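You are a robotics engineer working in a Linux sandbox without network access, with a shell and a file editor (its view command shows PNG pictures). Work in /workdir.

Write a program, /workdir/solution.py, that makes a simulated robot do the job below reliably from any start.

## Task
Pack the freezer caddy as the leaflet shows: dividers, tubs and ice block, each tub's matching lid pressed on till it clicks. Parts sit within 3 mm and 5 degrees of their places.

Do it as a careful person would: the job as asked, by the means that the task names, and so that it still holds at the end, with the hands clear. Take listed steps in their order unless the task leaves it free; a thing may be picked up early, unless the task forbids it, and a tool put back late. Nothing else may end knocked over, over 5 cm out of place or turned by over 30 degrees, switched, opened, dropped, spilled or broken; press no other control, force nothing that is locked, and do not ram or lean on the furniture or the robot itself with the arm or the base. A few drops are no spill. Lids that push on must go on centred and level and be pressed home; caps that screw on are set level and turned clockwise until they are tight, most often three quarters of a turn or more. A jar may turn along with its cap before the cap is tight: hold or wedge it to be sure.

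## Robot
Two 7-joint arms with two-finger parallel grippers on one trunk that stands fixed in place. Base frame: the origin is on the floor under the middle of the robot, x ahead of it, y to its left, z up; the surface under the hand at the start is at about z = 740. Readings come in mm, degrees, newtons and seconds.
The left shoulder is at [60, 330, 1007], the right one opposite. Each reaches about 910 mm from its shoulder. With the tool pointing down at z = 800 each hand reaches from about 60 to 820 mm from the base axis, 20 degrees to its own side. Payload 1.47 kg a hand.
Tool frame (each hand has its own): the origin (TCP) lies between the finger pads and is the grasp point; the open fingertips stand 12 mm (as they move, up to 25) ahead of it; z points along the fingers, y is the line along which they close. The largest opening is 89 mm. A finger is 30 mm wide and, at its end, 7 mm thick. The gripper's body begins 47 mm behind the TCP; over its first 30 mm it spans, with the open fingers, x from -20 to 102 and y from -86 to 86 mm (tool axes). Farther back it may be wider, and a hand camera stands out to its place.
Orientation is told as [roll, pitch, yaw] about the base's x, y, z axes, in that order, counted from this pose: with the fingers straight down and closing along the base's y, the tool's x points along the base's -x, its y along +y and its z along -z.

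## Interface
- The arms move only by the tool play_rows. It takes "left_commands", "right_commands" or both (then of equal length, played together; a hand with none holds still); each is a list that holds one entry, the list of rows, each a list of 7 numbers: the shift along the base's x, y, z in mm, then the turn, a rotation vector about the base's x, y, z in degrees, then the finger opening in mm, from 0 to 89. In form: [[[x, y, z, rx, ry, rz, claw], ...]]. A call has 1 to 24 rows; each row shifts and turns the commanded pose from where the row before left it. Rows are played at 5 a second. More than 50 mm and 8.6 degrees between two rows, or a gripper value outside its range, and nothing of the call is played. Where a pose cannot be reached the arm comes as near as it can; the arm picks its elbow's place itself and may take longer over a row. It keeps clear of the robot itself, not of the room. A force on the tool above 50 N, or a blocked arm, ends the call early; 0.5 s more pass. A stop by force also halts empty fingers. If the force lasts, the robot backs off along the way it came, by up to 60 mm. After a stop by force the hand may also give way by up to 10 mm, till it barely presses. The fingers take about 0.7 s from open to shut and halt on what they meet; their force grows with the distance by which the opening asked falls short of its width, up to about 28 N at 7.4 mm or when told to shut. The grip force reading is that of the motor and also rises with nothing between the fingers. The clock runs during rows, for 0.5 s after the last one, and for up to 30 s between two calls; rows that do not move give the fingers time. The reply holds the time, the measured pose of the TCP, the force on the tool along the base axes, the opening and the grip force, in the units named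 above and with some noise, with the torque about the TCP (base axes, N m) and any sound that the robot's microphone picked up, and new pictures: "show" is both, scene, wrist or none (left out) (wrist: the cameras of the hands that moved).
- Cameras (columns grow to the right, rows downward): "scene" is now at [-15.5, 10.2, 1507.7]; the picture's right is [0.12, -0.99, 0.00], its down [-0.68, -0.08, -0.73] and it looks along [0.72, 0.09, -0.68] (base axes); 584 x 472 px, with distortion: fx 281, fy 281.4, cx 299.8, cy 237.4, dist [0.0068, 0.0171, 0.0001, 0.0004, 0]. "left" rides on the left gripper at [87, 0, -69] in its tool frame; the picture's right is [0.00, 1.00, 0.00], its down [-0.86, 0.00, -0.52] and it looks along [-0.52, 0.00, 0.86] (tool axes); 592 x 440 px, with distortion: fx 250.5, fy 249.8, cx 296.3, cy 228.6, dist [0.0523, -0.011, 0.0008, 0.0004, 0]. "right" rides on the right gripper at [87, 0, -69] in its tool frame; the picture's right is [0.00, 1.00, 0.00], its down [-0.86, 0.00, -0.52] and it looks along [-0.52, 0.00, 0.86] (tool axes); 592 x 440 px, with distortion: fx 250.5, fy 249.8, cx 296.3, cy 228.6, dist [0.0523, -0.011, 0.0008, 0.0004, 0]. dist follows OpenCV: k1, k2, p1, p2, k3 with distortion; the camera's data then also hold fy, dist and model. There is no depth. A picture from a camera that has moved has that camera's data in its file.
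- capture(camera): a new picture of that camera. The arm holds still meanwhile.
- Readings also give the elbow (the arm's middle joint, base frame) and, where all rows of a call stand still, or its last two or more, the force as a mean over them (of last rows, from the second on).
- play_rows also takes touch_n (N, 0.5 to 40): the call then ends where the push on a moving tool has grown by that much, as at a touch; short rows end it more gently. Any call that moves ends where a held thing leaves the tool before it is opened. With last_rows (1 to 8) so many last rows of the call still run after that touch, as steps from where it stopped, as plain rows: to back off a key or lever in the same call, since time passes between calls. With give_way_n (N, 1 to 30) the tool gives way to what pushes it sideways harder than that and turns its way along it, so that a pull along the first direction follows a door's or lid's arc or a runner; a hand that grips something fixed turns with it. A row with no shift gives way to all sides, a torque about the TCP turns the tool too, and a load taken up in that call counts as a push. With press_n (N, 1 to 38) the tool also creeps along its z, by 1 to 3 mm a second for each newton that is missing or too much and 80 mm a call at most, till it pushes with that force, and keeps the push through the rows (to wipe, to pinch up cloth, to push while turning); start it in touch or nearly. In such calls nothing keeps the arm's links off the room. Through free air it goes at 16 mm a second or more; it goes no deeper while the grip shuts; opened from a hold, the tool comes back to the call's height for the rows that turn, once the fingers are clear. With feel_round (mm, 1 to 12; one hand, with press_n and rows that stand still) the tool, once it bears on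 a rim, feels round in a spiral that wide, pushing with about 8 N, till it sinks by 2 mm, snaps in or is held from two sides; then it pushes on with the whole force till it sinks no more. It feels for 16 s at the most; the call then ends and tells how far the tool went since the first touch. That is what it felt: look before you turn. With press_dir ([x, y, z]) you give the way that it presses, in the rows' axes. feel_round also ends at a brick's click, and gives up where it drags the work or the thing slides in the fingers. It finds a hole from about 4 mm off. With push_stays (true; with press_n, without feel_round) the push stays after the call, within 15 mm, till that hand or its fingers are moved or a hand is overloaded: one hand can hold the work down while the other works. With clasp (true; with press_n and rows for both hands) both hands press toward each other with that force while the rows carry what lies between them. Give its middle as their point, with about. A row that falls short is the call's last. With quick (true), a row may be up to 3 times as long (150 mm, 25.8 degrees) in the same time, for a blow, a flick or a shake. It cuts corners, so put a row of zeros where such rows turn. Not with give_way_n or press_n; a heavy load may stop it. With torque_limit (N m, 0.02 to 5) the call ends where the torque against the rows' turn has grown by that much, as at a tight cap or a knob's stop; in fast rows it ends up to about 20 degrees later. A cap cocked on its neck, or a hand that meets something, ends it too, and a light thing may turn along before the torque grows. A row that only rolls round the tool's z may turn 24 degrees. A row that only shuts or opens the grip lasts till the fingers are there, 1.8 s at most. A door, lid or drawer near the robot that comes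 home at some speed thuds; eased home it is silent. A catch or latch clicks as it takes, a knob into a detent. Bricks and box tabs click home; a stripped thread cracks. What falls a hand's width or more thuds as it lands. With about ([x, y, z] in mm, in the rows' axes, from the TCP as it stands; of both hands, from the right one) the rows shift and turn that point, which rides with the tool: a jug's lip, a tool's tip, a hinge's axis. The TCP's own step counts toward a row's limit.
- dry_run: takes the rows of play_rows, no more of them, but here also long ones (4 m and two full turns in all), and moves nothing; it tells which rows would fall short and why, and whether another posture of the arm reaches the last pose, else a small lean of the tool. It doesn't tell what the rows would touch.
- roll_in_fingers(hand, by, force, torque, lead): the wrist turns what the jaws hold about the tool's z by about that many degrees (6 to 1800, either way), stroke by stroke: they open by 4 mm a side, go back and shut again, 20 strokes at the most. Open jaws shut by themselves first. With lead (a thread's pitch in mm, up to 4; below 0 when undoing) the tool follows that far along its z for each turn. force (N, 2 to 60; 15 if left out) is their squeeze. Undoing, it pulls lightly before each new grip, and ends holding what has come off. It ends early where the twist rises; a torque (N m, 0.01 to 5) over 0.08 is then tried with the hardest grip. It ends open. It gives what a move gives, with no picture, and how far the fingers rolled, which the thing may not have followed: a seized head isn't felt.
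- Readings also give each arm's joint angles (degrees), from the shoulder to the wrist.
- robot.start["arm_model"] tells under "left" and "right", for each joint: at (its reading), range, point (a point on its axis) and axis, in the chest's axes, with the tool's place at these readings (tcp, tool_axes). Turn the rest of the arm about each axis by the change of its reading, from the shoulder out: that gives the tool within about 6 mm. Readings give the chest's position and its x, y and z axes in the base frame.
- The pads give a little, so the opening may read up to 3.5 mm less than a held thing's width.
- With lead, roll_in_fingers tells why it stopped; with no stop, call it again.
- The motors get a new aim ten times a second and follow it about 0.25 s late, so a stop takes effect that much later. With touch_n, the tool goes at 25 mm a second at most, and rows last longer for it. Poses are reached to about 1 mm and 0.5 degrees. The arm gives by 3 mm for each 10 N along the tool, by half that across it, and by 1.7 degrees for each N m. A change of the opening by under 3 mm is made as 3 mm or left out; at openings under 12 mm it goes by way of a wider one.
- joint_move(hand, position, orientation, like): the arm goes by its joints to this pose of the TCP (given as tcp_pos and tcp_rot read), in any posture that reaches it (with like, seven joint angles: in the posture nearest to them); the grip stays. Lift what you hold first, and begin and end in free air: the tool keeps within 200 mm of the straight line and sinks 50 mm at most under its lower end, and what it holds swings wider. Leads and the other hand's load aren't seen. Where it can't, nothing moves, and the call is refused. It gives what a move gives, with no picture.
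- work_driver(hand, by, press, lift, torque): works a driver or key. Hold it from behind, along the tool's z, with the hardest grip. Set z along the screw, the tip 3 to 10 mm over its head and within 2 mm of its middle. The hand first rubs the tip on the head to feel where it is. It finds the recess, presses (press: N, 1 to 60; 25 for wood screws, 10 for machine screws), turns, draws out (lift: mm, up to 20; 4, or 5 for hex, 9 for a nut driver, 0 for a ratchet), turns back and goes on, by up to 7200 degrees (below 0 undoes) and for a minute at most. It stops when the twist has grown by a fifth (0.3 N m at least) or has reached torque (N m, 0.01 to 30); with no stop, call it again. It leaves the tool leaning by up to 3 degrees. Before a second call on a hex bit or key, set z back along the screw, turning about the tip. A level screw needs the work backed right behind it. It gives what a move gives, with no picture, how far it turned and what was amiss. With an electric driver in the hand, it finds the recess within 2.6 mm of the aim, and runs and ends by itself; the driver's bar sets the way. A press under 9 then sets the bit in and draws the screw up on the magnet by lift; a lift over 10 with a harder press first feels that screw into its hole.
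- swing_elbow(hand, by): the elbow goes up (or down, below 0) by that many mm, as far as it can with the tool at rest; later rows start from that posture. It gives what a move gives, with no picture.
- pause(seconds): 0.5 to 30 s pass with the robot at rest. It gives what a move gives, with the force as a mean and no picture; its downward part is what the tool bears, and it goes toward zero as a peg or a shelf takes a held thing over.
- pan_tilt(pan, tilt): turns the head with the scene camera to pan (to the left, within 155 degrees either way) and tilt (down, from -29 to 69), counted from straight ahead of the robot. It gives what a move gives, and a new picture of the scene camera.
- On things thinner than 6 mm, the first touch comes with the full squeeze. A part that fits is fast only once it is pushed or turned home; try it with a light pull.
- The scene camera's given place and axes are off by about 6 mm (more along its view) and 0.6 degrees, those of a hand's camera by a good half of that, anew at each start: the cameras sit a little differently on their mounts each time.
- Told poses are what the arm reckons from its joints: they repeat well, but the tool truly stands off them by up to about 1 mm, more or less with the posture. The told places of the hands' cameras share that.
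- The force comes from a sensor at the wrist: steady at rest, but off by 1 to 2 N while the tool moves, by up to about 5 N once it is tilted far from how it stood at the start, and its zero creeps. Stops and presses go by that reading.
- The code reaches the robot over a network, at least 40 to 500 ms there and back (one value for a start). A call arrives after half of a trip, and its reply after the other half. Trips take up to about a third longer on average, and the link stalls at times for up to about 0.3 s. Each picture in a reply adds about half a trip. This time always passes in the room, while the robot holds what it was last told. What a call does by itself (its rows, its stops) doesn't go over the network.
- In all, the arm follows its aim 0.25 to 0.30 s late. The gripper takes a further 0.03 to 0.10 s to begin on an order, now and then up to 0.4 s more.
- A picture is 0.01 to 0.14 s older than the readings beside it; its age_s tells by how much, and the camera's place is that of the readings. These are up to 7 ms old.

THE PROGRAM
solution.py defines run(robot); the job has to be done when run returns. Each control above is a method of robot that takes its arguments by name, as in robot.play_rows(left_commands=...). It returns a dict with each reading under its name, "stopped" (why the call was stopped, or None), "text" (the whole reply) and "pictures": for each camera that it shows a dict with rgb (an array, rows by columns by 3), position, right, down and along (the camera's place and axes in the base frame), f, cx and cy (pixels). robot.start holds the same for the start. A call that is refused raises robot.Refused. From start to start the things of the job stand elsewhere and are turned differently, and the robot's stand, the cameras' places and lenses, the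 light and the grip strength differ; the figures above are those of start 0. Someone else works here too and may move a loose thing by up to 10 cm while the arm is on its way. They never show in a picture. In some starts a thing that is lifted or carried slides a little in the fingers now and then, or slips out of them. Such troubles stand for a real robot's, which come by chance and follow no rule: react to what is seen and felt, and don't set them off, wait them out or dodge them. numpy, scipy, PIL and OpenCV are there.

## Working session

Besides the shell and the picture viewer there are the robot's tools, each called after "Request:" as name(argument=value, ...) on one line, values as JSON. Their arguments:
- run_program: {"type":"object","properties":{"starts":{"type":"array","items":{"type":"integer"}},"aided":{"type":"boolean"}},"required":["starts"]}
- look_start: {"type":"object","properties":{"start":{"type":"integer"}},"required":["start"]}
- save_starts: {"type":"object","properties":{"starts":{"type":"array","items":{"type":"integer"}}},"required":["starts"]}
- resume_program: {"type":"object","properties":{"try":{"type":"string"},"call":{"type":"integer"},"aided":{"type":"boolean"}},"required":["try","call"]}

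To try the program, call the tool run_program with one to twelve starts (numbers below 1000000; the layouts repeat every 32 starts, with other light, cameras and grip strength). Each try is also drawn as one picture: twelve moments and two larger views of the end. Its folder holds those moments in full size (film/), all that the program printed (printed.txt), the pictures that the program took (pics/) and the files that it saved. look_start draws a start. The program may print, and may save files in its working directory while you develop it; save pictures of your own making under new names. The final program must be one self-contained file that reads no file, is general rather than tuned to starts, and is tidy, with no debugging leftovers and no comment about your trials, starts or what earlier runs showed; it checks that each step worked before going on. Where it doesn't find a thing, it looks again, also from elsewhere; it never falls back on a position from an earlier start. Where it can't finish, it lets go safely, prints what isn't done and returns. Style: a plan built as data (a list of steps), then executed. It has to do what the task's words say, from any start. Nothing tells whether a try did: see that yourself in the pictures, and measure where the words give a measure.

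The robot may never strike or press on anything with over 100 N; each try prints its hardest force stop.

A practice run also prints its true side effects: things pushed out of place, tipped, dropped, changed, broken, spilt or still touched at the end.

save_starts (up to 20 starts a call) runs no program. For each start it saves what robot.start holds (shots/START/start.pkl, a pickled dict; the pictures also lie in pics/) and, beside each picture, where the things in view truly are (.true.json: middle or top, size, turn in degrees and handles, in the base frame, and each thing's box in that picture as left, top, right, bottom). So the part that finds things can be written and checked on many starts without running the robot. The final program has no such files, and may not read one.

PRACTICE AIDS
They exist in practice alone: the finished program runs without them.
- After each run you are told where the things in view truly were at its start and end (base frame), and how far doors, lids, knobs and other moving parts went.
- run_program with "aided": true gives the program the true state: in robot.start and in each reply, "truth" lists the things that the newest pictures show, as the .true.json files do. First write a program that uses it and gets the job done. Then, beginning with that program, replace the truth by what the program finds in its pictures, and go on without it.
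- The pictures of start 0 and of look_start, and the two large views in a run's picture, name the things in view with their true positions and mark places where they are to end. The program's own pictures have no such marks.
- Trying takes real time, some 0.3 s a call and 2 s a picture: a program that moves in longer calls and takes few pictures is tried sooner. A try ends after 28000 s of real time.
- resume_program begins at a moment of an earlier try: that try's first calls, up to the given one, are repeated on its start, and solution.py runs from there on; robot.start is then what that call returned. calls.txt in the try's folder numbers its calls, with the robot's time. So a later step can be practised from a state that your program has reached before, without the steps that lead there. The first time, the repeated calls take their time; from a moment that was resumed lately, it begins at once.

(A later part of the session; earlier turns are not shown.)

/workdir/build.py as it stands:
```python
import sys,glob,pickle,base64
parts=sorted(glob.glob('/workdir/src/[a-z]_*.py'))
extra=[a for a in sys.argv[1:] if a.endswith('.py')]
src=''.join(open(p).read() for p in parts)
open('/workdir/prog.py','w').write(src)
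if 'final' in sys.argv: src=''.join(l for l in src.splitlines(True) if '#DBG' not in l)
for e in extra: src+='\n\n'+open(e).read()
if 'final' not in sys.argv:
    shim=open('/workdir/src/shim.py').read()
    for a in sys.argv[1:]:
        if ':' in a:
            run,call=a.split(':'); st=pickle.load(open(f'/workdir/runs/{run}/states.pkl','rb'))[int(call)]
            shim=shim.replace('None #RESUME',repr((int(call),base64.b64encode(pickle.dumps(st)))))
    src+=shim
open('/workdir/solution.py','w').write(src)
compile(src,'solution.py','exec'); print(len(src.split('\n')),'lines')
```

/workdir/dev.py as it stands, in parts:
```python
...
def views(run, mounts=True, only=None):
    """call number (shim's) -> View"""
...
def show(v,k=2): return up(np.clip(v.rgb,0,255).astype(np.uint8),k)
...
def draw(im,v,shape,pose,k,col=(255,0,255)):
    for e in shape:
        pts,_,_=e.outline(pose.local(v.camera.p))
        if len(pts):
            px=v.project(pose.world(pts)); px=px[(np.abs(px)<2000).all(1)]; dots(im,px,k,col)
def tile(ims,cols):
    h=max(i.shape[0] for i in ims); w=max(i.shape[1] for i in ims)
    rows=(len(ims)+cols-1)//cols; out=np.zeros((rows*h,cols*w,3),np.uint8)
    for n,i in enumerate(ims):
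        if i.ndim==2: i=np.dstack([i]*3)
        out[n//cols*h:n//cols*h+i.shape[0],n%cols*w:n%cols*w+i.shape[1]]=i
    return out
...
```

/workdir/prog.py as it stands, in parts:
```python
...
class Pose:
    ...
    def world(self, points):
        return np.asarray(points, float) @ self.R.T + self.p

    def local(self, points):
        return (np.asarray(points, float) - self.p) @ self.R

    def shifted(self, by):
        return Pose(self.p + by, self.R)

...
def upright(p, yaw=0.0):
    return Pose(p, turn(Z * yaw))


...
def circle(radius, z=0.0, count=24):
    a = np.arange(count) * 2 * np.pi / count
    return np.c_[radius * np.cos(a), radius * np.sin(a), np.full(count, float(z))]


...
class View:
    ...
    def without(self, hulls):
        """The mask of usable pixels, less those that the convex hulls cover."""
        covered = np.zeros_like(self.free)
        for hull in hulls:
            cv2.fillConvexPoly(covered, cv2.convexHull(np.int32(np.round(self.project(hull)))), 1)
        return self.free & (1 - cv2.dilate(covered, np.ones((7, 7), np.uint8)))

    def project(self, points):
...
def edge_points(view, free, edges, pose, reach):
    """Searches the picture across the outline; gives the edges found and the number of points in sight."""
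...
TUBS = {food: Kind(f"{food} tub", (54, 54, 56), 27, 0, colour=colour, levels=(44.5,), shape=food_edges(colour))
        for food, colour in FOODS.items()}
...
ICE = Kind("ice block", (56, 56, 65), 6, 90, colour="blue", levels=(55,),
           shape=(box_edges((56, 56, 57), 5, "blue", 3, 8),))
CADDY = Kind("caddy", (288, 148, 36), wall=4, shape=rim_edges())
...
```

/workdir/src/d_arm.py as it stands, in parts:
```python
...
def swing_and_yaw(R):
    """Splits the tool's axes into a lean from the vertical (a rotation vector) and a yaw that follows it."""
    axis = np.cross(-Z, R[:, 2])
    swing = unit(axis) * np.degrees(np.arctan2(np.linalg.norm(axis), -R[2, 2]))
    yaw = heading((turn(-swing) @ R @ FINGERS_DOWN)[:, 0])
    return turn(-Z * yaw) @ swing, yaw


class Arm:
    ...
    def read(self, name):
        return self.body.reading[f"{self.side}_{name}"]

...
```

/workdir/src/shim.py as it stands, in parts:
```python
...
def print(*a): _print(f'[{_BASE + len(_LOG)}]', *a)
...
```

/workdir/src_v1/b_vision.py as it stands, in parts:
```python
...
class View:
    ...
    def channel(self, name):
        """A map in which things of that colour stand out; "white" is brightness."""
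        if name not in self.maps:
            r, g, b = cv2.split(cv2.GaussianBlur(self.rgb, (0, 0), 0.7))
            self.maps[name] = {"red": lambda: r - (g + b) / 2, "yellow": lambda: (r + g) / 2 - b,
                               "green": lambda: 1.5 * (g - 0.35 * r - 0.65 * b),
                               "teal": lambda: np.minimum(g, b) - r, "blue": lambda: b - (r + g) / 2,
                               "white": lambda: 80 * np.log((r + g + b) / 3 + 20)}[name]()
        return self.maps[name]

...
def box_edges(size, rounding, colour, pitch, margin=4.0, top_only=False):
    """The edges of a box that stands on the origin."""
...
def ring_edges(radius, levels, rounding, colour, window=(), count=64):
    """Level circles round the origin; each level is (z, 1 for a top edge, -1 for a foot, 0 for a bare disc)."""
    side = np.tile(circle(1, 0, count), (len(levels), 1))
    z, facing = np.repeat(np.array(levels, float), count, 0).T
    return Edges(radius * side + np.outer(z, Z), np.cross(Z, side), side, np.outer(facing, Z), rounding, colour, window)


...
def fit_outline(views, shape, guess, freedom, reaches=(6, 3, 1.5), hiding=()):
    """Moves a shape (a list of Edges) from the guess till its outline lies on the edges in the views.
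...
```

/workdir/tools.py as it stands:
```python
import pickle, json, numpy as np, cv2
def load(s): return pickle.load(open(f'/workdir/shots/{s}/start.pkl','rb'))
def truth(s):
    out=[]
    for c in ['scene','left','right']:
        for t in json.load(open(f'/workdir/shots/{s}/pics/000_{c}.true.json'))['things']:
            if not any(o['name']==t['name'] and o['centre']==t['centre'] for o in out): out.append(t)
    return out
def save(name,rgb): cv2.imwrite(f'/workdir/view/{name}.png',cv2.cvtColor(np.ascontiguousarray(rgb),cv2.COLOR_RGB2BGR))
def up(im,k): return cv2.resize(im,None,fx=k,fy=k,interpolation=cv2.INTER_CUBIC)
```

View /workdir/view/a.png

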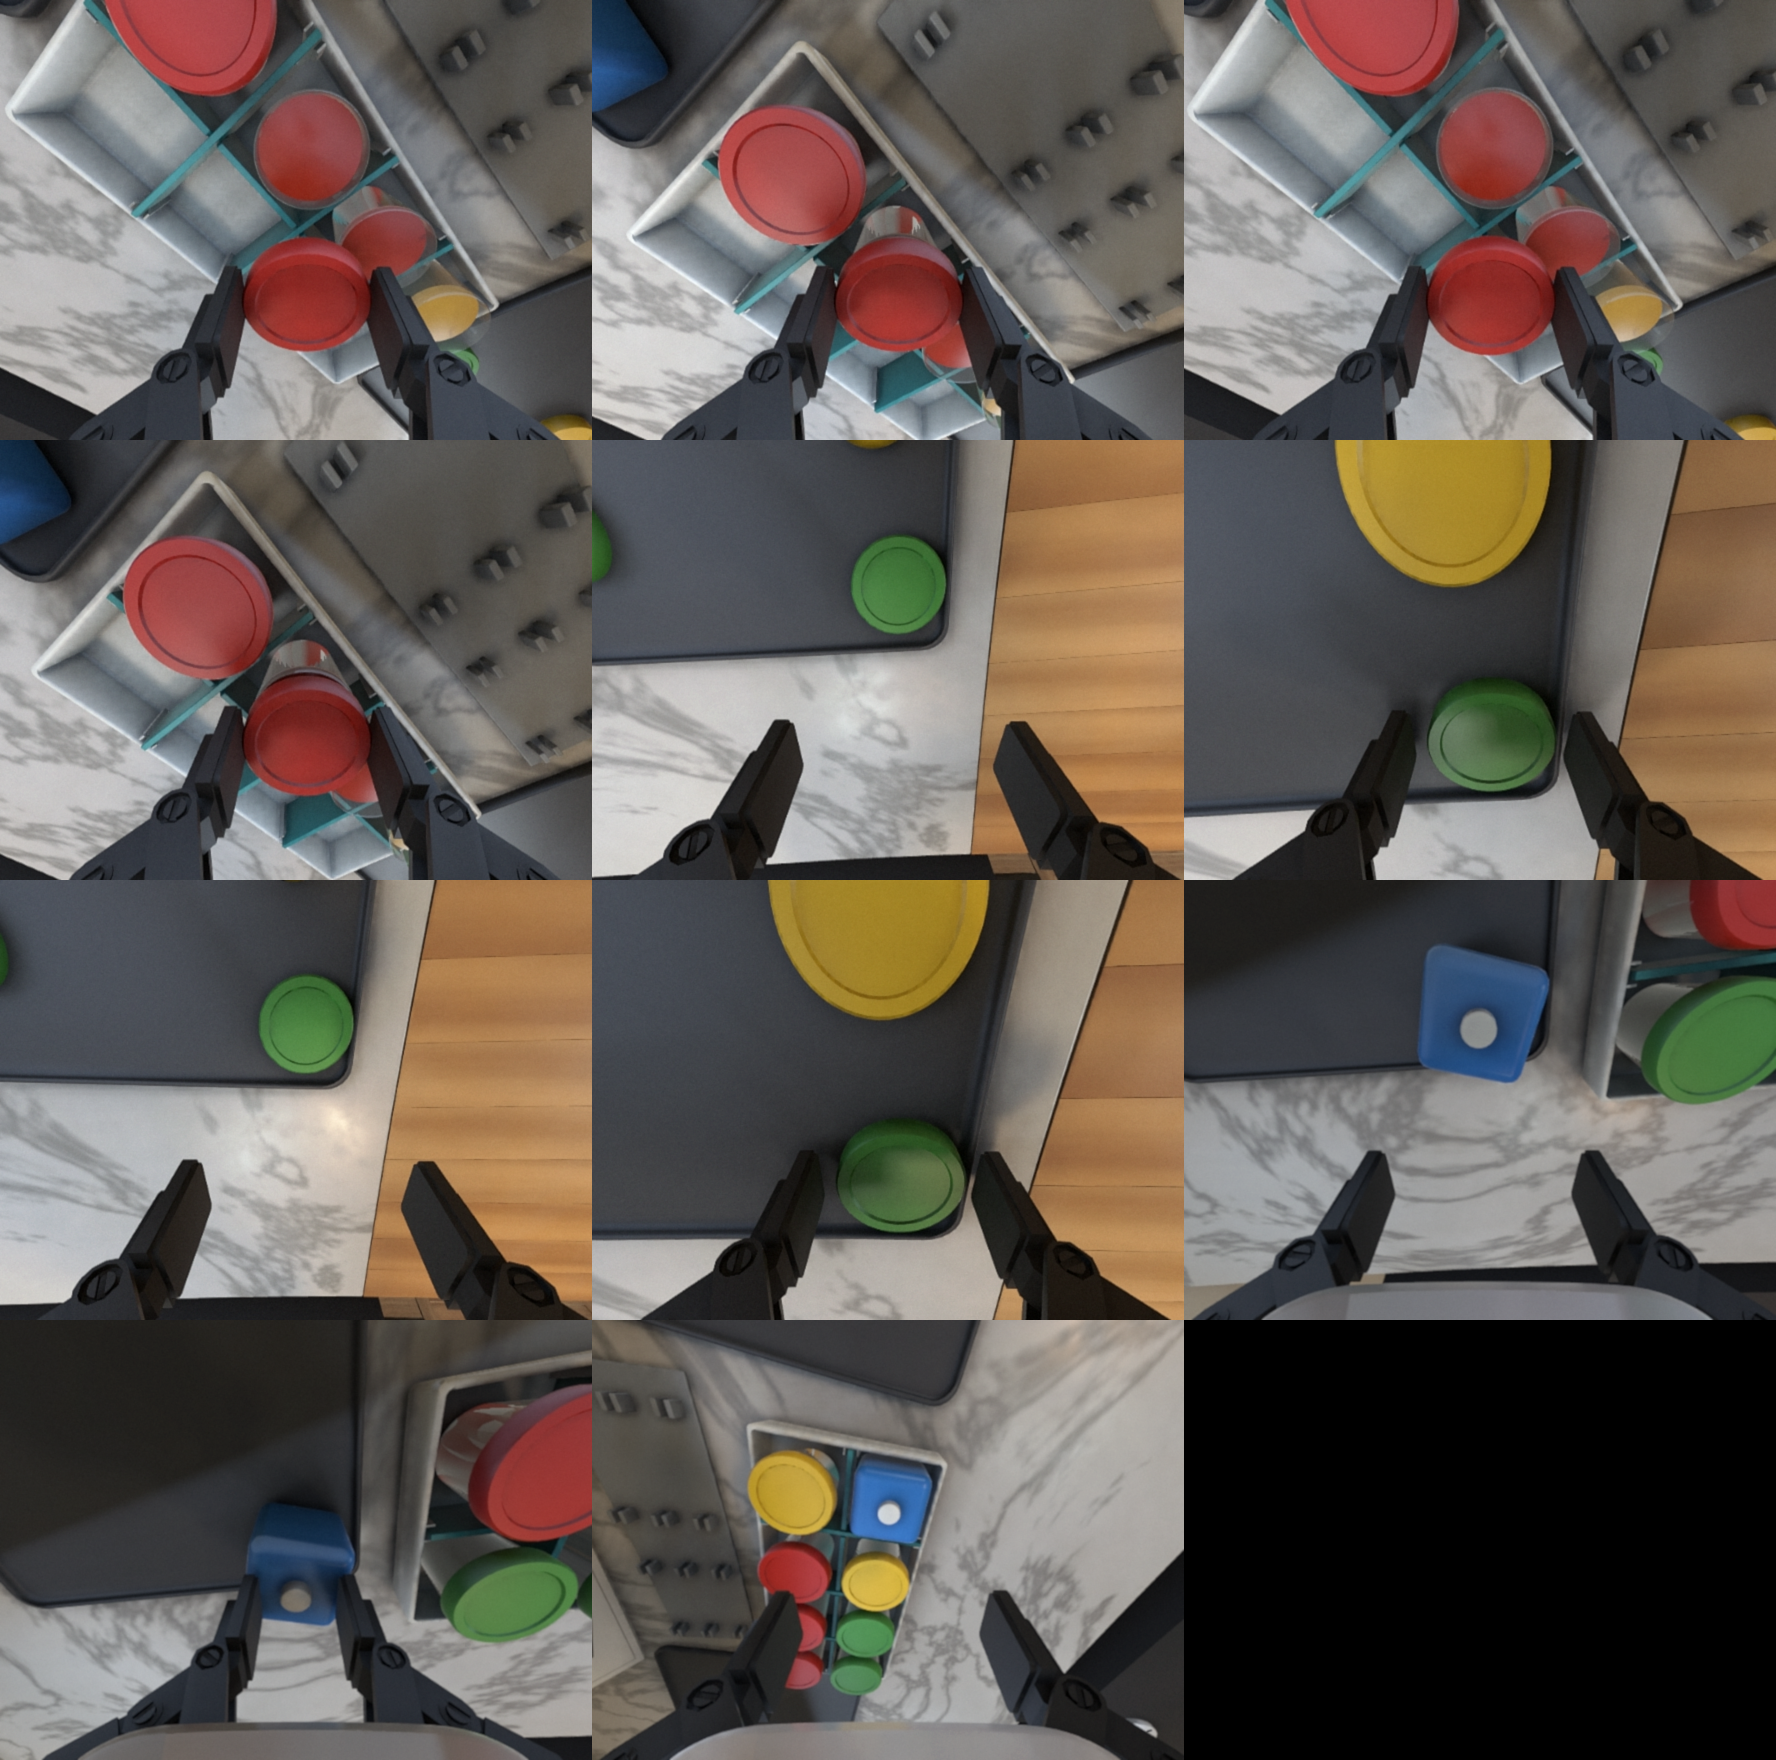

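```bash
cd /workdir && cat > /tmp/a.py <<'E'
from dev import *
V=views('012_start0',only=[611,614,619,621,626])
ims=[]
for i,v in V.items():
    t=[t for t in v.truth if 'ice' in t['name']][0]; print(i,t['centre'],t['yaw'],t['size'],t['foot_top_z'])
    pose=upright(np.r_[t['centre'][:2],t['foot_top_z'][0]],t['yaw'])
    im=show(v,4); draw(im,v,ICE.shape,pose,4)
    c=np.int32(v.project(pose.world(Z*40))*4)
    ims.append(im[max(0,c[1]-300):c[1]+300,c[0]-280:c[0]+280])
save('a',tile(ims,3))
E
python3 /tmp/a.py
```

```text
611 [566.0, 276.0, 776.0] -16.0 [56.0, 56.0, 65.0] [744.0, 809.0]
614 [566.0, 276.0, 776.0] -16.0 [56.0, 56.0, 65.0] [744.0, 809.0]
619 [541.0, -3.0, 850.0] -88.0 [56.0, 56.0, 65.0] [818.0, 883.0]
621 [549.0, -49.0, 817.0] -88.0 [56.0, 56.0, 65.0] [785.0, 850.0]
626 [549.0, -48.0, 776.0] -88.0 [56.0, 56.0, 65.0] [744.0, 809.0]
```

View /workdir/view/a.png

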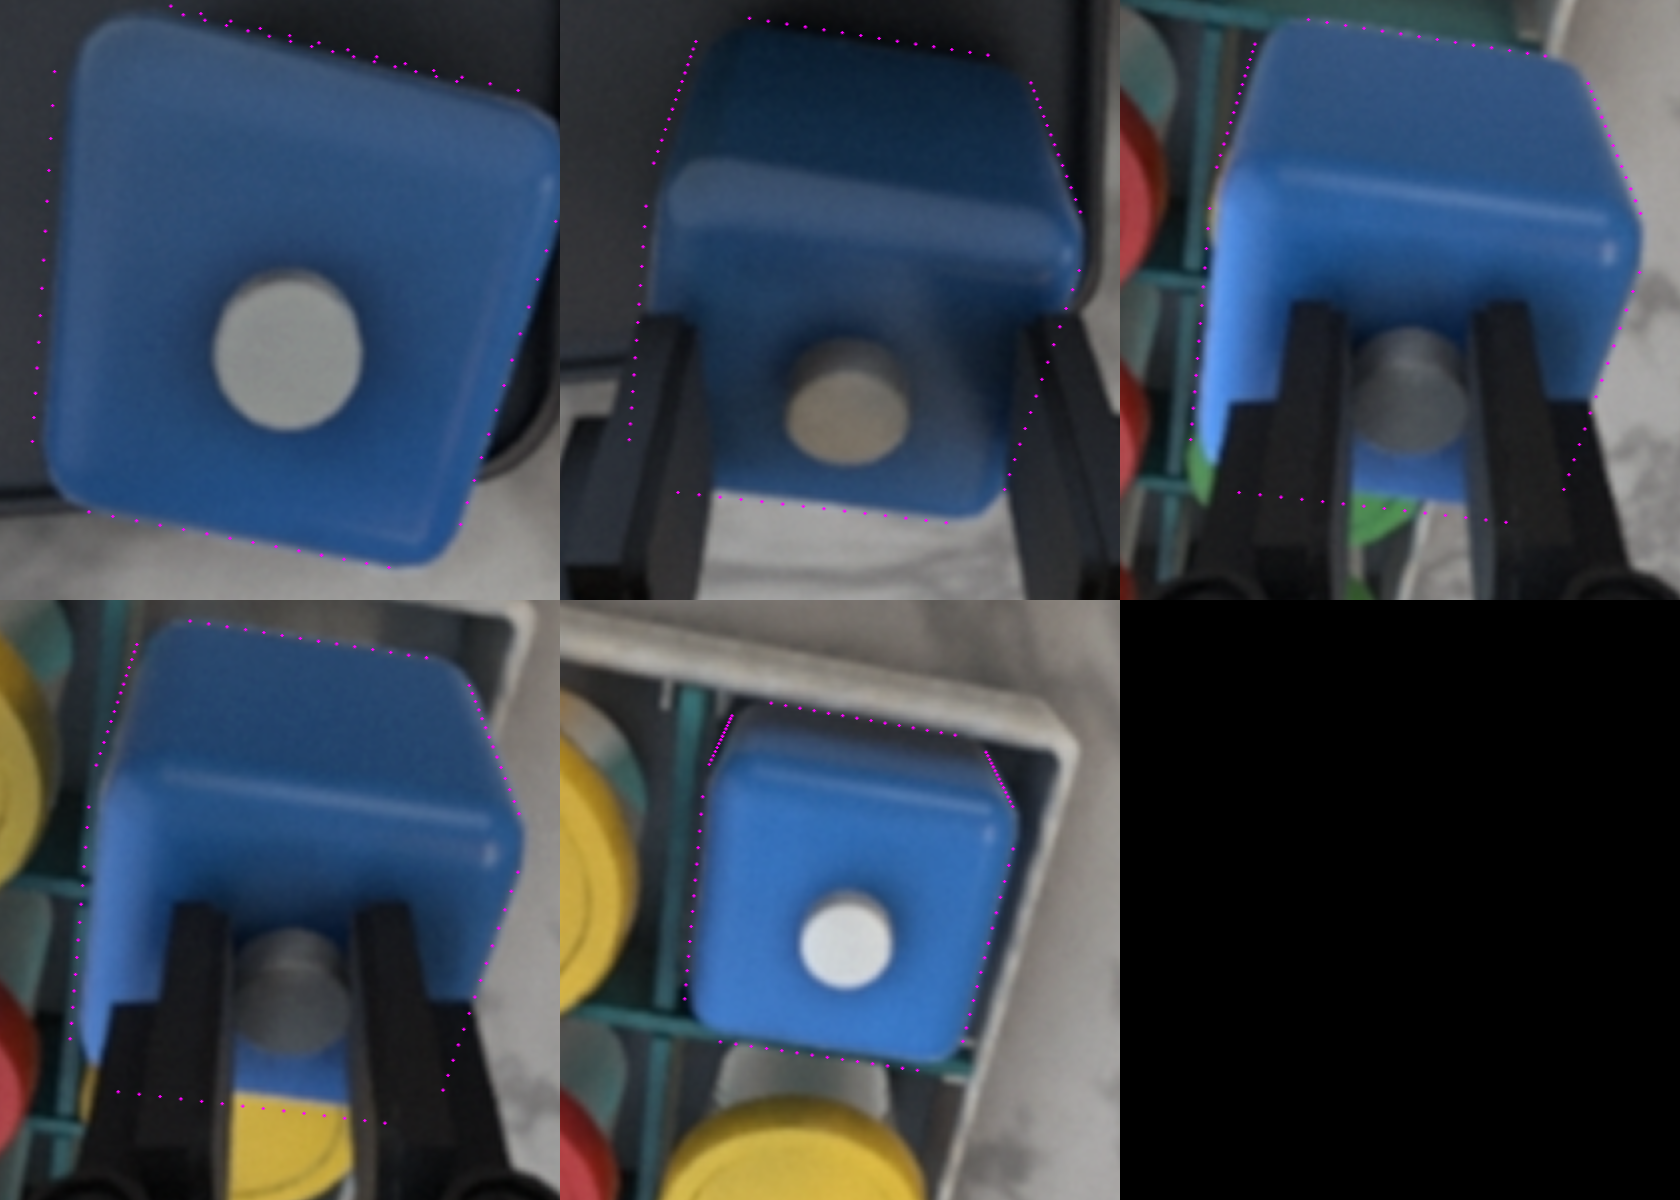

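```bash
cd /workdir && python3 - <<'E'
s=open('src/b_vision.py').read()
s=s.replace('''"blue": lambda: b - (r + g) / 2,
''','''"blue": lambda: b - (r + g) / 2,
                               "not blue": lambda: (r + g) / 2 - b,
''')
open('src/b_vision.py','w').write(s)
E
python3 build.py; cat > /tmp/a.py <<'E'
from dev import *
V=views('012_start0',only=[611,614,619,621,626])
poses={}
for i,v in V.items():
    t=[t for t in v.truth if 'ice' in t['name']][0]
    poses[i]=upright(np.r_[t['centre'][:2],t['foot_top_z'][0]],t['yaw'])
def test(name,shape):
    print(name)
    for i,v in V.items():
        f=fit_outline([v],shape,poses[i],(4,4,3,0,0,5))
        f1=fit_outline([v],shape,poses[i],(4,4,0,0,0,5))
        print('  ',i,f.pose.p-poses[i].p,round(f.pose.yaw-poses[i].yaw,1),round(f.support,2),f.count,'  fixed',f1.pose.p-poses[i].p,round(f1.support,2))
cap=ring_edges(8,[(65,1),(56,-1)],0.5,'yellow',count=32)
test('cap',(cap,))
for h,r in ((56,6),(56,8)):
    test((h,r),(box_edges((56,56,h),r,'blue',3,9,top_only=True),))
    test((h,r,'all'),(box_edges((56,56,h),r,'blue',3,9),))
E
python3 /tmp/a.py
```

```text
1195 lines
cap
   611 [-1.36 -0.66 -1.  ] 0.0 1.0 34   fixed [-1.09 -0.68  0.  ] 1.0
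   614 [-5.3  -0.11 -4.72] -0.0 1.0 32   fixed [-1.07 -0.61  0.  ] 1.0
   619 [-1.68  2.6  -4.22] -0.0 1.0 18   fixed [-1.45 -1.09  0.  ] 0.56
   621 [-2.08  3.11 -4.54] -0.0 0.94 17   fixed [-0.45 -0.6   0.  ] 0.53
   626 [-0.93 -0.2  -1.93] 0.0 1.0 32   fixed [-0.76 -0.99  0.  ] 1.0
(56, 6)
   611 [-1.17 -0.76 -0.83] -0.4 1.0 52   fixed [-1.1  -0.76  0.  ] 1.0
   614 [-1.13 -0.8  -0.21] -0.5 1.0 17   fixed [-0.91 -0.87  0.  ] 1.0
   619 [-0.62  0.3  -1.09] -0.5 1.0 24   fixed [-0.54 -0.78  0.  ] 1.0
   621 [-1.1  0.3 -1.1] -0.6 1.0 24   fixed [-1.08 -0.82  0.  ] 1.0
   626 [-0.96  0.79 -2.95] -0.1 1.0 39   fixed [-0.66 -0.87  0.  ] 1.0
(56, 6, 'all')
   611 [-1.08 -0.78 -0.71] -0.4 1.0 65   fixed [-0.98 -0.81  0.  ] 1.0
   614 [-1.89 -0.32 -1.11] -1.0 1.0 56   fixed [-1.31 -0.4   0.  ] 1.0
   619 [-0.62  0.47 -1.39] -0.8 1.0 63   fixed [-0.61 -0.12  0.  ] 0.97
   621 [-1.07  0.25 -1.29] -0.9 0.95 60   fixed [-1.04 -0.34  0.  ] 0.87
   626 [-1.08  1.38 -3.79] -0.4 0.74 58   fixed [-0.86  1.24  0.  ] 0.54
(56, 8)
   611 [-1.15 -0.75  0.81] -0.5 1.0 52   fixed [-1.23 -0.65  0.  ] 1.0
   614 [-0.86 -0.82  1.14] -0.6 1.0 17   fixed [-2.01 -0.33  0.  ] 0.94
   619 [-0.6  -0.17  0.46] -0.6 1.0 24   fixed [-0.62  0.31  0.  ] 1.0
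   621 [-1.06 -0.17  0.48] -0.7 1.0 24   fixed [-1.08  0.31  0.  ] 1.0
   626 [-0.96  0.66 -1.28] -0.1 1.0 39   fixed [-0.84 -0.05  0.  ] 1.0
(56, 8, 'all')
   611 [-1.07 -0.78  0.95] -0.4 1.0 65   fixed [-1.15 -0.72  0.  ] 1.0
   614 [-0.42 -0.67  1.37] -1.2 1.0 56   fixed [-0.78 -0.71  0.  ] 0.8
   619 [-0.56 -0.87  0.36] -0.8 1.0 63   fixed [-0.57 -0.79  0.  ] 0.95
   621 [-1.02 -1.06  0.31] -0.9 0.9 57   fixed [-1.04 -0.98  0.  ] 0.89
   626 [-1.05  0.44 -1.03] -0.5 0.77 60   fixed [-1.    0.09  0.  ] 0.77
```

```bash
cd /workdir && cat > /tmp/a.py <<'E'
from dev import *
import pickle
V=views('012_start0')
st=pickle.load(open('runs/012_start0/states.pkl','rb'))
txt=open('runs/012_start0/printed.txt').read().split('\n')
calls=[int(l[1:l.index(']')]) for l in txt if '   caddy' in l]
pose=upright((581,60,740),-88.75)
rows=[]
for i in calls:
    v=V[i]
    hid=[upright(np.r_[t['centre'][:2],t['foot_top_z'][0]]).world(np.r_[circle(t['size'][0]/2*(1.3 if 'ice' in t['name'] else 1)),circle(t['size'][0]/2*(1.3 if 'ice' in t['name'] else 1),t['size'][2])]) for t in v.truth if 'tub' in t['name'] or 'ice' in t['name']]
    f=fit_outline([v],CADDY.shape,pose,(4,4,1,0,0,1.4),hiding=hid)
    f0=fit_outline([v],CADDY.shape,pose.shifted(-Z*0.8),(4,4,0,0,0,1.4),hiding=hid)
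    print(i,v.side,'cam',pose.local(v.camera.p).round(),'yaw',round(swing_and_yaw(v.tool.R)[1]),pose.local(f.pose.p),round(f.pose.yaw-pose.yaw,2),round(f.support,2),f.count,f.doubt[:3],'fix',pose.local(f0.pose.p)[:2])
    m=v.without(hid)
    for k,e in enumerate(CADDY.shape):
        r,n=edge_points(v,m,e,f.pose,2)
        if not n: continue
        _,pts,px,nr=r
        w=f.pose.world(pts)
        side=np.where(np.abs(pts[:,:1])>139.5,np.sign(pts[:,:1])*X,np.sign(pts[:,1:2])*Y)
        p0=v.project(w); sc=((v.project(w+side@f.pose.R.T)-p0)*nr).sum(1)
        res=((px-p0)*nr).sum(1)/sc
        eye=f.pose.local(v.camera.p); tan=((pts-eye)*side).sum(1)/(eye[2]-36)
        for a,b,c,d in zip(res,tan,side,np.abs(sc)): rows.append((k,abs(c[0]),a,b,d))
R=np.array(rows)
for k in (0,1):
    for end in (0,1):
        s=R[(R[:,0]==k)&(R[:,1]==end)]
        print('outer' if k==0 else 'inner','end' if end else 'side',[ (lo,round(float(np.median(s[(s[:,3]>=lo)&(s[:,3]<lo+.4),2])),2),int(((s[:,3]>=lo)&(s[:,3]<lo+.4)).sum())) for lo in (-.4,0,.4,.8,1.2) if ((s[:,3]>=lo)&(s[:,3]<lo+.4)).sum()>5])
E
python3 /tmp/a.py
```

```text
238 right cam [-105.   27.  193.] yaw -139 [-0.15  0.95 -1.02] 0.02 0.95 236 [0.09 0.06 0.17] fix [-0.1  0.9]
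259 right cam [-123.   49.  244.] yaw -139 [-0.33  0.9  -0.93] 0.04 0.96 334 [0.11 0.07 0.16] fix [-0.32  0.92]
269 right cam [-55.  45. 179.] yaw -129 [-0.34  1.17 -1.04] 0.01 0.95 235 [0.1  0.05 0.1 ] fix [-0.24  1.18]
275 right cam [-54.  45. 178.] yaw -129 [-0.22  0.95 -1.36] 0.01 0.93 235 [0.1  0.05 0.1 ] fix [0.1  0.98]
338 right cam [-51.  42. 179.] yaw -129 [ 0.4   0.89 -1.47] -0.04 0.95 230 [0.1  0.05 0.1 ] fix [0.81 0.94]
358 right cam [-79.  67. 229.] yaw -129 [-0.24  1.12 -1.44] -0.04 0.97 347 [0.09 0.07 0.14] fix [-0.07  1.24]
368 right cam [ 49.  22. 200.] yaw -119 [-0.04  1.32 -1.31] -0.07 0.97 174 [0.37 0.06 0.15] fix [-0.4  1.4]
374 right cam [ 49.  23. 199.] yaw -119 [ 0.12  1.25 -1.62] -0.07 0.97 178 [0.36 0.06 0.15] fix [-0.54  1.36]
393 right cam [-27.  68. 221.] yaw -119 [-0.59  1.19 -1.12] -0.04 0.96 256 [0.28 0.07 0.16] fix [-0.88  1.24]
403 right cam [ 78.  52. 170.] yaw -129 [-0.05  1.19 -1.45] -0.12 0.79 113 [0.2  0.21 0.15] fix [-0.51  1.77]
409 right cam [ 78.  51. 170.] yaw -129 [-0.01  1.23 -1.61] -0.07 0.78 112 [0.2  0.2  0.15] fix [-0.6   2.11]
428 right cam [ 49.  77. 220.] yaw -129 [-0.51  1.49 -1.01] -0.04 0.97 206 [0.18 0.12 0.18] fix [-0.62  1.54]
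439 left cam [-92.   4. 216.] yaw 161 [ 0.9  -0.57 -0.2 ] 0.2 0.95 134 [0.3  0.43 0.98] fix [ 0.75 -0.82]
446 left cam [-81.  31. 229.] yaw 162 [ 1.13 -0.75 -0.8 ] 0.19 0.97 151 [0.17 0.16 0.31] fix [ 1.12 -0.75]
456 left cam [-18. -15. 225.] yaw 141 [ 0.84 -0.84 -1.11] 0.13 0.98 122 [0.31 0.08 0.3 ] fix [ 1.04 -0.81]
463 left cam [  1.   7. 238.] yaw 141 [ 1.14 -1.09 -0.8 ] 0.16 0.99 177 [0.17 0.07 0.17] fix [ 1.14 -1.09]
473 left cam [ 62.  -4. 216.] yaw 141 [ 1.11 -1.02 -1.23] 0.15 0.97 126 [0.18 0.07 0.21] fix [ 0.89 -0.95]
480 left cam [ 81.  19. 229.] yaw 142 [ 1.25 -1.28 -0.75] 0.15 0.97 185 [0.13 0.07 0.21] fix [ 1.27 -1.29]
518 right cam [-120.  -24.  182.] yaw -138 [-0.51  0.82 -1.19] -0.11 0.81 113 [0.09 0.15 0.11] fix [-0.51  1.  ]
538 right cam [-154.   15.  221.] yaw -139 [-1.11  0.87 -1.  ] 0.07 0.81 182 [0.13 0.08 0.18] fix [-1.19  0.84]
548 right cam [-61. -16. 171.] yaw -134 [-0.18  1.16 -1.11] -0.04 0.72 84 [0.19 0.1  0.13] fix [-0.57  1.06]
554 right cam [-60. -16. 170.] yaw -134 [-0.35  1.07 -1.32] -0.05 0.75 84 [0.37 0.12 0.23] fix [-1.15  1.38]
573 right cam [-89.  12. 220.] yaw -134 [-0.84  1.04 -1.12] 0.09 0.9 178 [0.12 0.07 0.17] fix [-0.78  1.04]
583 right cam [  9. -16. 171.] yaw -134 [-0.21  1.31 -1.53] 0.06 0.63 78 [0.26 0.1  0.23] fix [-0.92  1.66]
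589 right cam [  9. -16. 170.] yaw -133 [-0.42  0.95 -1.36] 0.05 0.61 74 [0.25 0.1  0.22] fix [-0.9  1. ]
608 right cam [-18.  12. 220.] yaw -134 [-0.89  0.88 -1.38] 0.07 0.86 151 [0.27 0.08 0.21] fix [-1.37  1.11]
619 left cam [151. -25. 238.] yaw 101 [ 1.36 -0.84 -0.7 ] 0.1 0.94 138 [0.1  0.17 0.3 ] fix [ 1.34 -0.81]
626 left cam [179. -23. 233.] yaw 101 [ 1.42 -1.21 -0.4 ] 0.18 0.89 162 [0.17 0.11 0.32] fix [ 1.46 -1.25]
outer side [(-0.4, -0.05, 34), (0, -0.08, 911), (0.4, -0.16, 903), (0.8, -0.3, 200)]
outer end [(-0.4, 0.51, 95), (0, -0.02, 217), (0.4, -0.07, 145), (0.8, 0.19, 88), (1.2, 0.07, 88)]
inner side [(-0.4, 0.04, 34), (0, 0.2, 940), (0.4, 0.25, 794), (0.8, 0.25, 64)]
inner end [(-0.4, -0.36, 87), (0, 0.02, 170), (0.4, 0.2, 101), (0.8, -0.25, 79), (1.2, -0.27, 78)]
```

```bash
cd /workdir && grep -v '^~' runs/012_start0/printed.txt | cut -c1-175 | sed 's/array//g; s/np.float64//g' | awk -F'[][]' '($2>=429 && $2<=480)'; cat > /tmp/a.py <<'E'
from dev import *
V=views('012_start0',only=[431,434,439,441,446,448,451,456,458,463,465,468,473,475,480])
ims=[]
for i,v in V.items():
    t=min([t for t in v.truth if 'frozen' in t['name'] and 'tomato' not in t['name']],key=lambda t:np.linalg.norm(v.project(np.array(t['centre']))-(296,200 if i in(431,446,448,463,465,480) else 300)))
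    kind=TUBS[t['name'].split()[1]]
    pose=upright(np.r_[t['centre'][:2],t['foot_top_z'][0]],swing_and_yaw(v.tool.R)[1])
    f=fit_outline([v],kind.shape,pose,(3,3,1,0,0,0)); f0=fit_outline([v],kind.shape,pose,(3,3,0,0,0,0))
    print(i,t['name'],t['centre'],t['tilt'],'free z',f.pose.p-pose.p,'fixed',(f0.pose.p-pose.p)[:2],round(f.support,2),round(f0.support,2), 'in tool', v.tool.local(f0.pose.world(Z*45)))
    if i in (431,434,439,441,446,468,473,475,480):
        im=show(v,4); draw(im,v,kind.shape,f0.pose,4)
        c=np.int32(v.project(pose.world(Z*40))*4)
        ims.append(im[max(0,c[1]-280):c[1]+280,c[0]-280:c[0]+280])
save('a',tile(ims,3))
E
python3 /tmp/a.py
```

```text
[429]    take left cost 0.3 at [694.39 321.17 744.  ] tilt (([0., 0., 0.]), 178.43495178222656)
[431]    spot (([ 0.81,  0.15, -1.2 ]), 0.0, 0.86, 55)
[434]    spot (([-0.92, -0.42,  0.7 ]), 0.0, 0.85, 46)
[435]    gripped 53.6 27.9 [0.1 0.  0.5] [-0.2   0.4   0.28]
[439]    in hand (([0.67, 0.16, 0.03]), 1.0, 42) free [ 0.18 -1.49 -1.14] [-0.71  0.07  0.  ] 1.0
[439]    caddy (([-1.95, -1.56, -0.15]), 0.22, 0.96, 120, ([0.3 , 0.44, 0.1 ]))
[441]    in hand (([0.81, 0.34, 0.35]), 1.0, 42) free [ 0.66 -0.72 -0.32] [-0.52 -0.15  0.  ] 1.0
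[442]    lowered True [ 0.38  0.03 -0.1 ] [ 0.06 -0.13  0.15] [ 0.2 -0.7 -0.4]
[446]    caddy (([-0.2 , -0.19, -0.81]), 0.0, 0.97, 130, ([0.17, 0.16, 0.09]))
[446]    spot (([ 0.01,  1.02, -0.28]), 0.0, 1.0, 62)
[446]    off [0.01 1.02 0.  ] 0.0
[446] STEP 13 the spinach tub at -35, -35 mm from the caddy's middle
[446]    take left cost 0.7 at [767.15 372.4  744.  ] tilt (([0., 5., 0.]), -175.0)
[448]    spot (([-0.49,  0.02,  0.78]), 0.0, 0.84, 54)
[451]    spot (([0.53, 0.03, 0.53]), 0.0, 0.86, 50)
[452]    gripped 53.3 27.5 [-0.2 -0.5  0.3] [-0.05  0.19  0.76]
[456]    in hand (([ 0.36, -0.79, -1.08]), 1.0, 44) free [-0.41 -1.87 -2.15] [-0.49  0.27  0.  ] 1.0
[456]    caddy (([-0.11,  0.24, -1.07]), -0.05, 1.0, 111, ([0.37, 0.08, 0.08]))
[458]    in hand (([-0.02, -0.09, -1.12]), 1.0, 44) free [-0.28 -0.75 -1.71] [-0.34 -0.05  0.  ] 1.0
[459]    lowered True [ 0.14 -0.16  0.1 ] [-0.08  0.06  0.09] [ 0.3 -0.6  0.1]
[463]    caddy (([-0.24, -0.34, -0.86]), -0.01, 1.0, 148, ([0.2 , 0.07, 0.06]))
[463]    spot (([ 0.82,  0.65, -0.94]), 0.0, 1.0, 62)
[463]    off [0.82 0.65 0.  ] 0.0
[463] STEP 14 the broth tub at 35, -35 mm from the caddy's middle
[463]    take left cost 0.3 at [577.9  364.55 744.  ] tilt (([0., 0., 0.]), -175.96374893188477)
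[465]    spot (([-0.08, -0.1 ,  0.03]), 0.0, 0.77, 49)
[468]    spot (([ 0.48, -0.37,  0.64]), 0.0, 0.88, 49)
[469]    gripped 53.6 27.6 [-0.3 -0.6  0.6] [0.45 0.07 0.28]
[473]    in hand (([ 0.58, -0.49, -0.25]), 1.0, 42) free [ 0.14 -1.02 -0.72] [-0.21  0.18 -0.  ] 1.0
[473]    caddy (([ 0.08,  0.16, -1.22]), 0.02, 1.0, 121, ([0.2 , 0.07, 0.07]))
[475]    in hand (([ 0.14,  0.05, -0.44]), 1.0, 42) free [-0.24 -0.36 -0.84] [-0.14  0.14  0.  ] 1.0
[476]    lowered False [ 0.39 -0.47  0.2 ] [-0.08  0.06  0.1 ] [-0.5 -0.5  2.7]
[480]    caddy (([-0.29, -0.21, -0.86]), -0.02, 0.99, 166, ([0.13, 0.07, 0.06]))
[480]    spot (([1.08, 1.05, 0.57]), 0.0, 0.97, 58)
[480]    off [1.08 1.05 0.  ] 0.0
[480] STEP 15 the green lid at -105, -35 mm from the caddy's middle
431 frozen spinach tub [695.0, 322.0, 772.0] 0 free z [-1.41 -0.62 -1.2 ] fixed [-1.15 -0.6 ] 0.91 0.92 in tool [58.57  0.08 54.  ]
434 frozen spinach tub [695.0, 322.0, 772.0] 0 free z [-0.31 -0.58  0.74] fixed [-0.97 -0.54] 0.86 0.88 in tool [ 0.76  0.33 16.2 ]
439 frozen spinach tub [500.0, 179.0, 846.0] 0 free z [-1.15  0.08 -0.13] fixed [-1.04  0.02] 1.0 1.0 in tool [ 0.44  0.58 16.4 ]
441 frozen spinach tub [545.0, 164.0, 813.0] 0 free z [-0.9  -1.28 -0.12] fixed [-0.8  -1.33] 1.0 1.0 in tool [ 0.99  1.2  16.1 ]
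446 frozen spinach tub [544.0, 164.0, 772.0] 0 free z [-0.32 -1.07 -0.26] fixed [-0.22 -1.12] 0.98 1.0 in tool [ 19.35   0.66 103.83]
448 frozen spinach tub [768.0, 374.0, 772.0] 0 free z [-0.35 -1.62  0.8 ] fixed [-0.65 -1.6 ] 0.83 0.8 in tool [57.65 -0.15 60.44]
451 frozen spinach tub [768.0, 374.0, 772.0] 0 free z [-0.89 -1.62  0.51] fixed [-1.27 -1.62] 0.86 0.86 in tool [-2.68 -0.08 17.64]
456 frozen spinach tub [501.0, 128.0, 846.0] 0 free z [-2.05  0.1  -1.03] fixed [-1.55 -0.59] 1.0 0.98 in tool [-1.4   1.05 18.15]
458 frozen spinach tub [546.0, 94.0, 813.0] 1 free z [-2.33 -0.14 -1.29] fixed [-1.67 -0.85] 1.0 0.98 in tool [-1.83  0.99 18.41]
463 frozen spinach tub [546.0, 93.0, 772.0] 0 free z [-1.22 -0.92 -0.94] fixed [-1.05 -1.14] 1.0 1.0 in tool [ 19.45   0.66 107.2 ]
465 frozen broth tub [579.0, 366.0, 772.0] 0 free z [-1.04 -1.57  0.06] fixed [-1.04 -1.56] 0.75 0.75 in tool [58.61 -0.05 54.3 ]
468 frozen broth tub [579.0, 366.0, 772.0] 0 free z [-0.38 -1.34  0.72] fixed [-1.03 -1.39] 0.89 0.93 in tool [-0.35 -0.2  16.1 ]
473 frozen broth tub [508.0, 53.0, 846.0] 0 free z [-1.17 -0.41 -0.18] fixed [-1.03 -0.51] 1.0 1.0 in tool [ 0.24  0.78 16.5 ]
475 frozen broth tub [547.0, 24.0, 813.0] 0 free z [-0.88 -0.4   0.59] fixed [-1.28  0.  ] 1.0 1.0 in tool [-0.58  0.78 17.7 ]
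480 frozen broth tub [547.0, 23.0, 772.0] 0 free z [-0.33 -1.24  0.62] fixed [-0.57 -1.05] 0.97 0.93 in tool [ 20.15   0.2  103.8 ]
```

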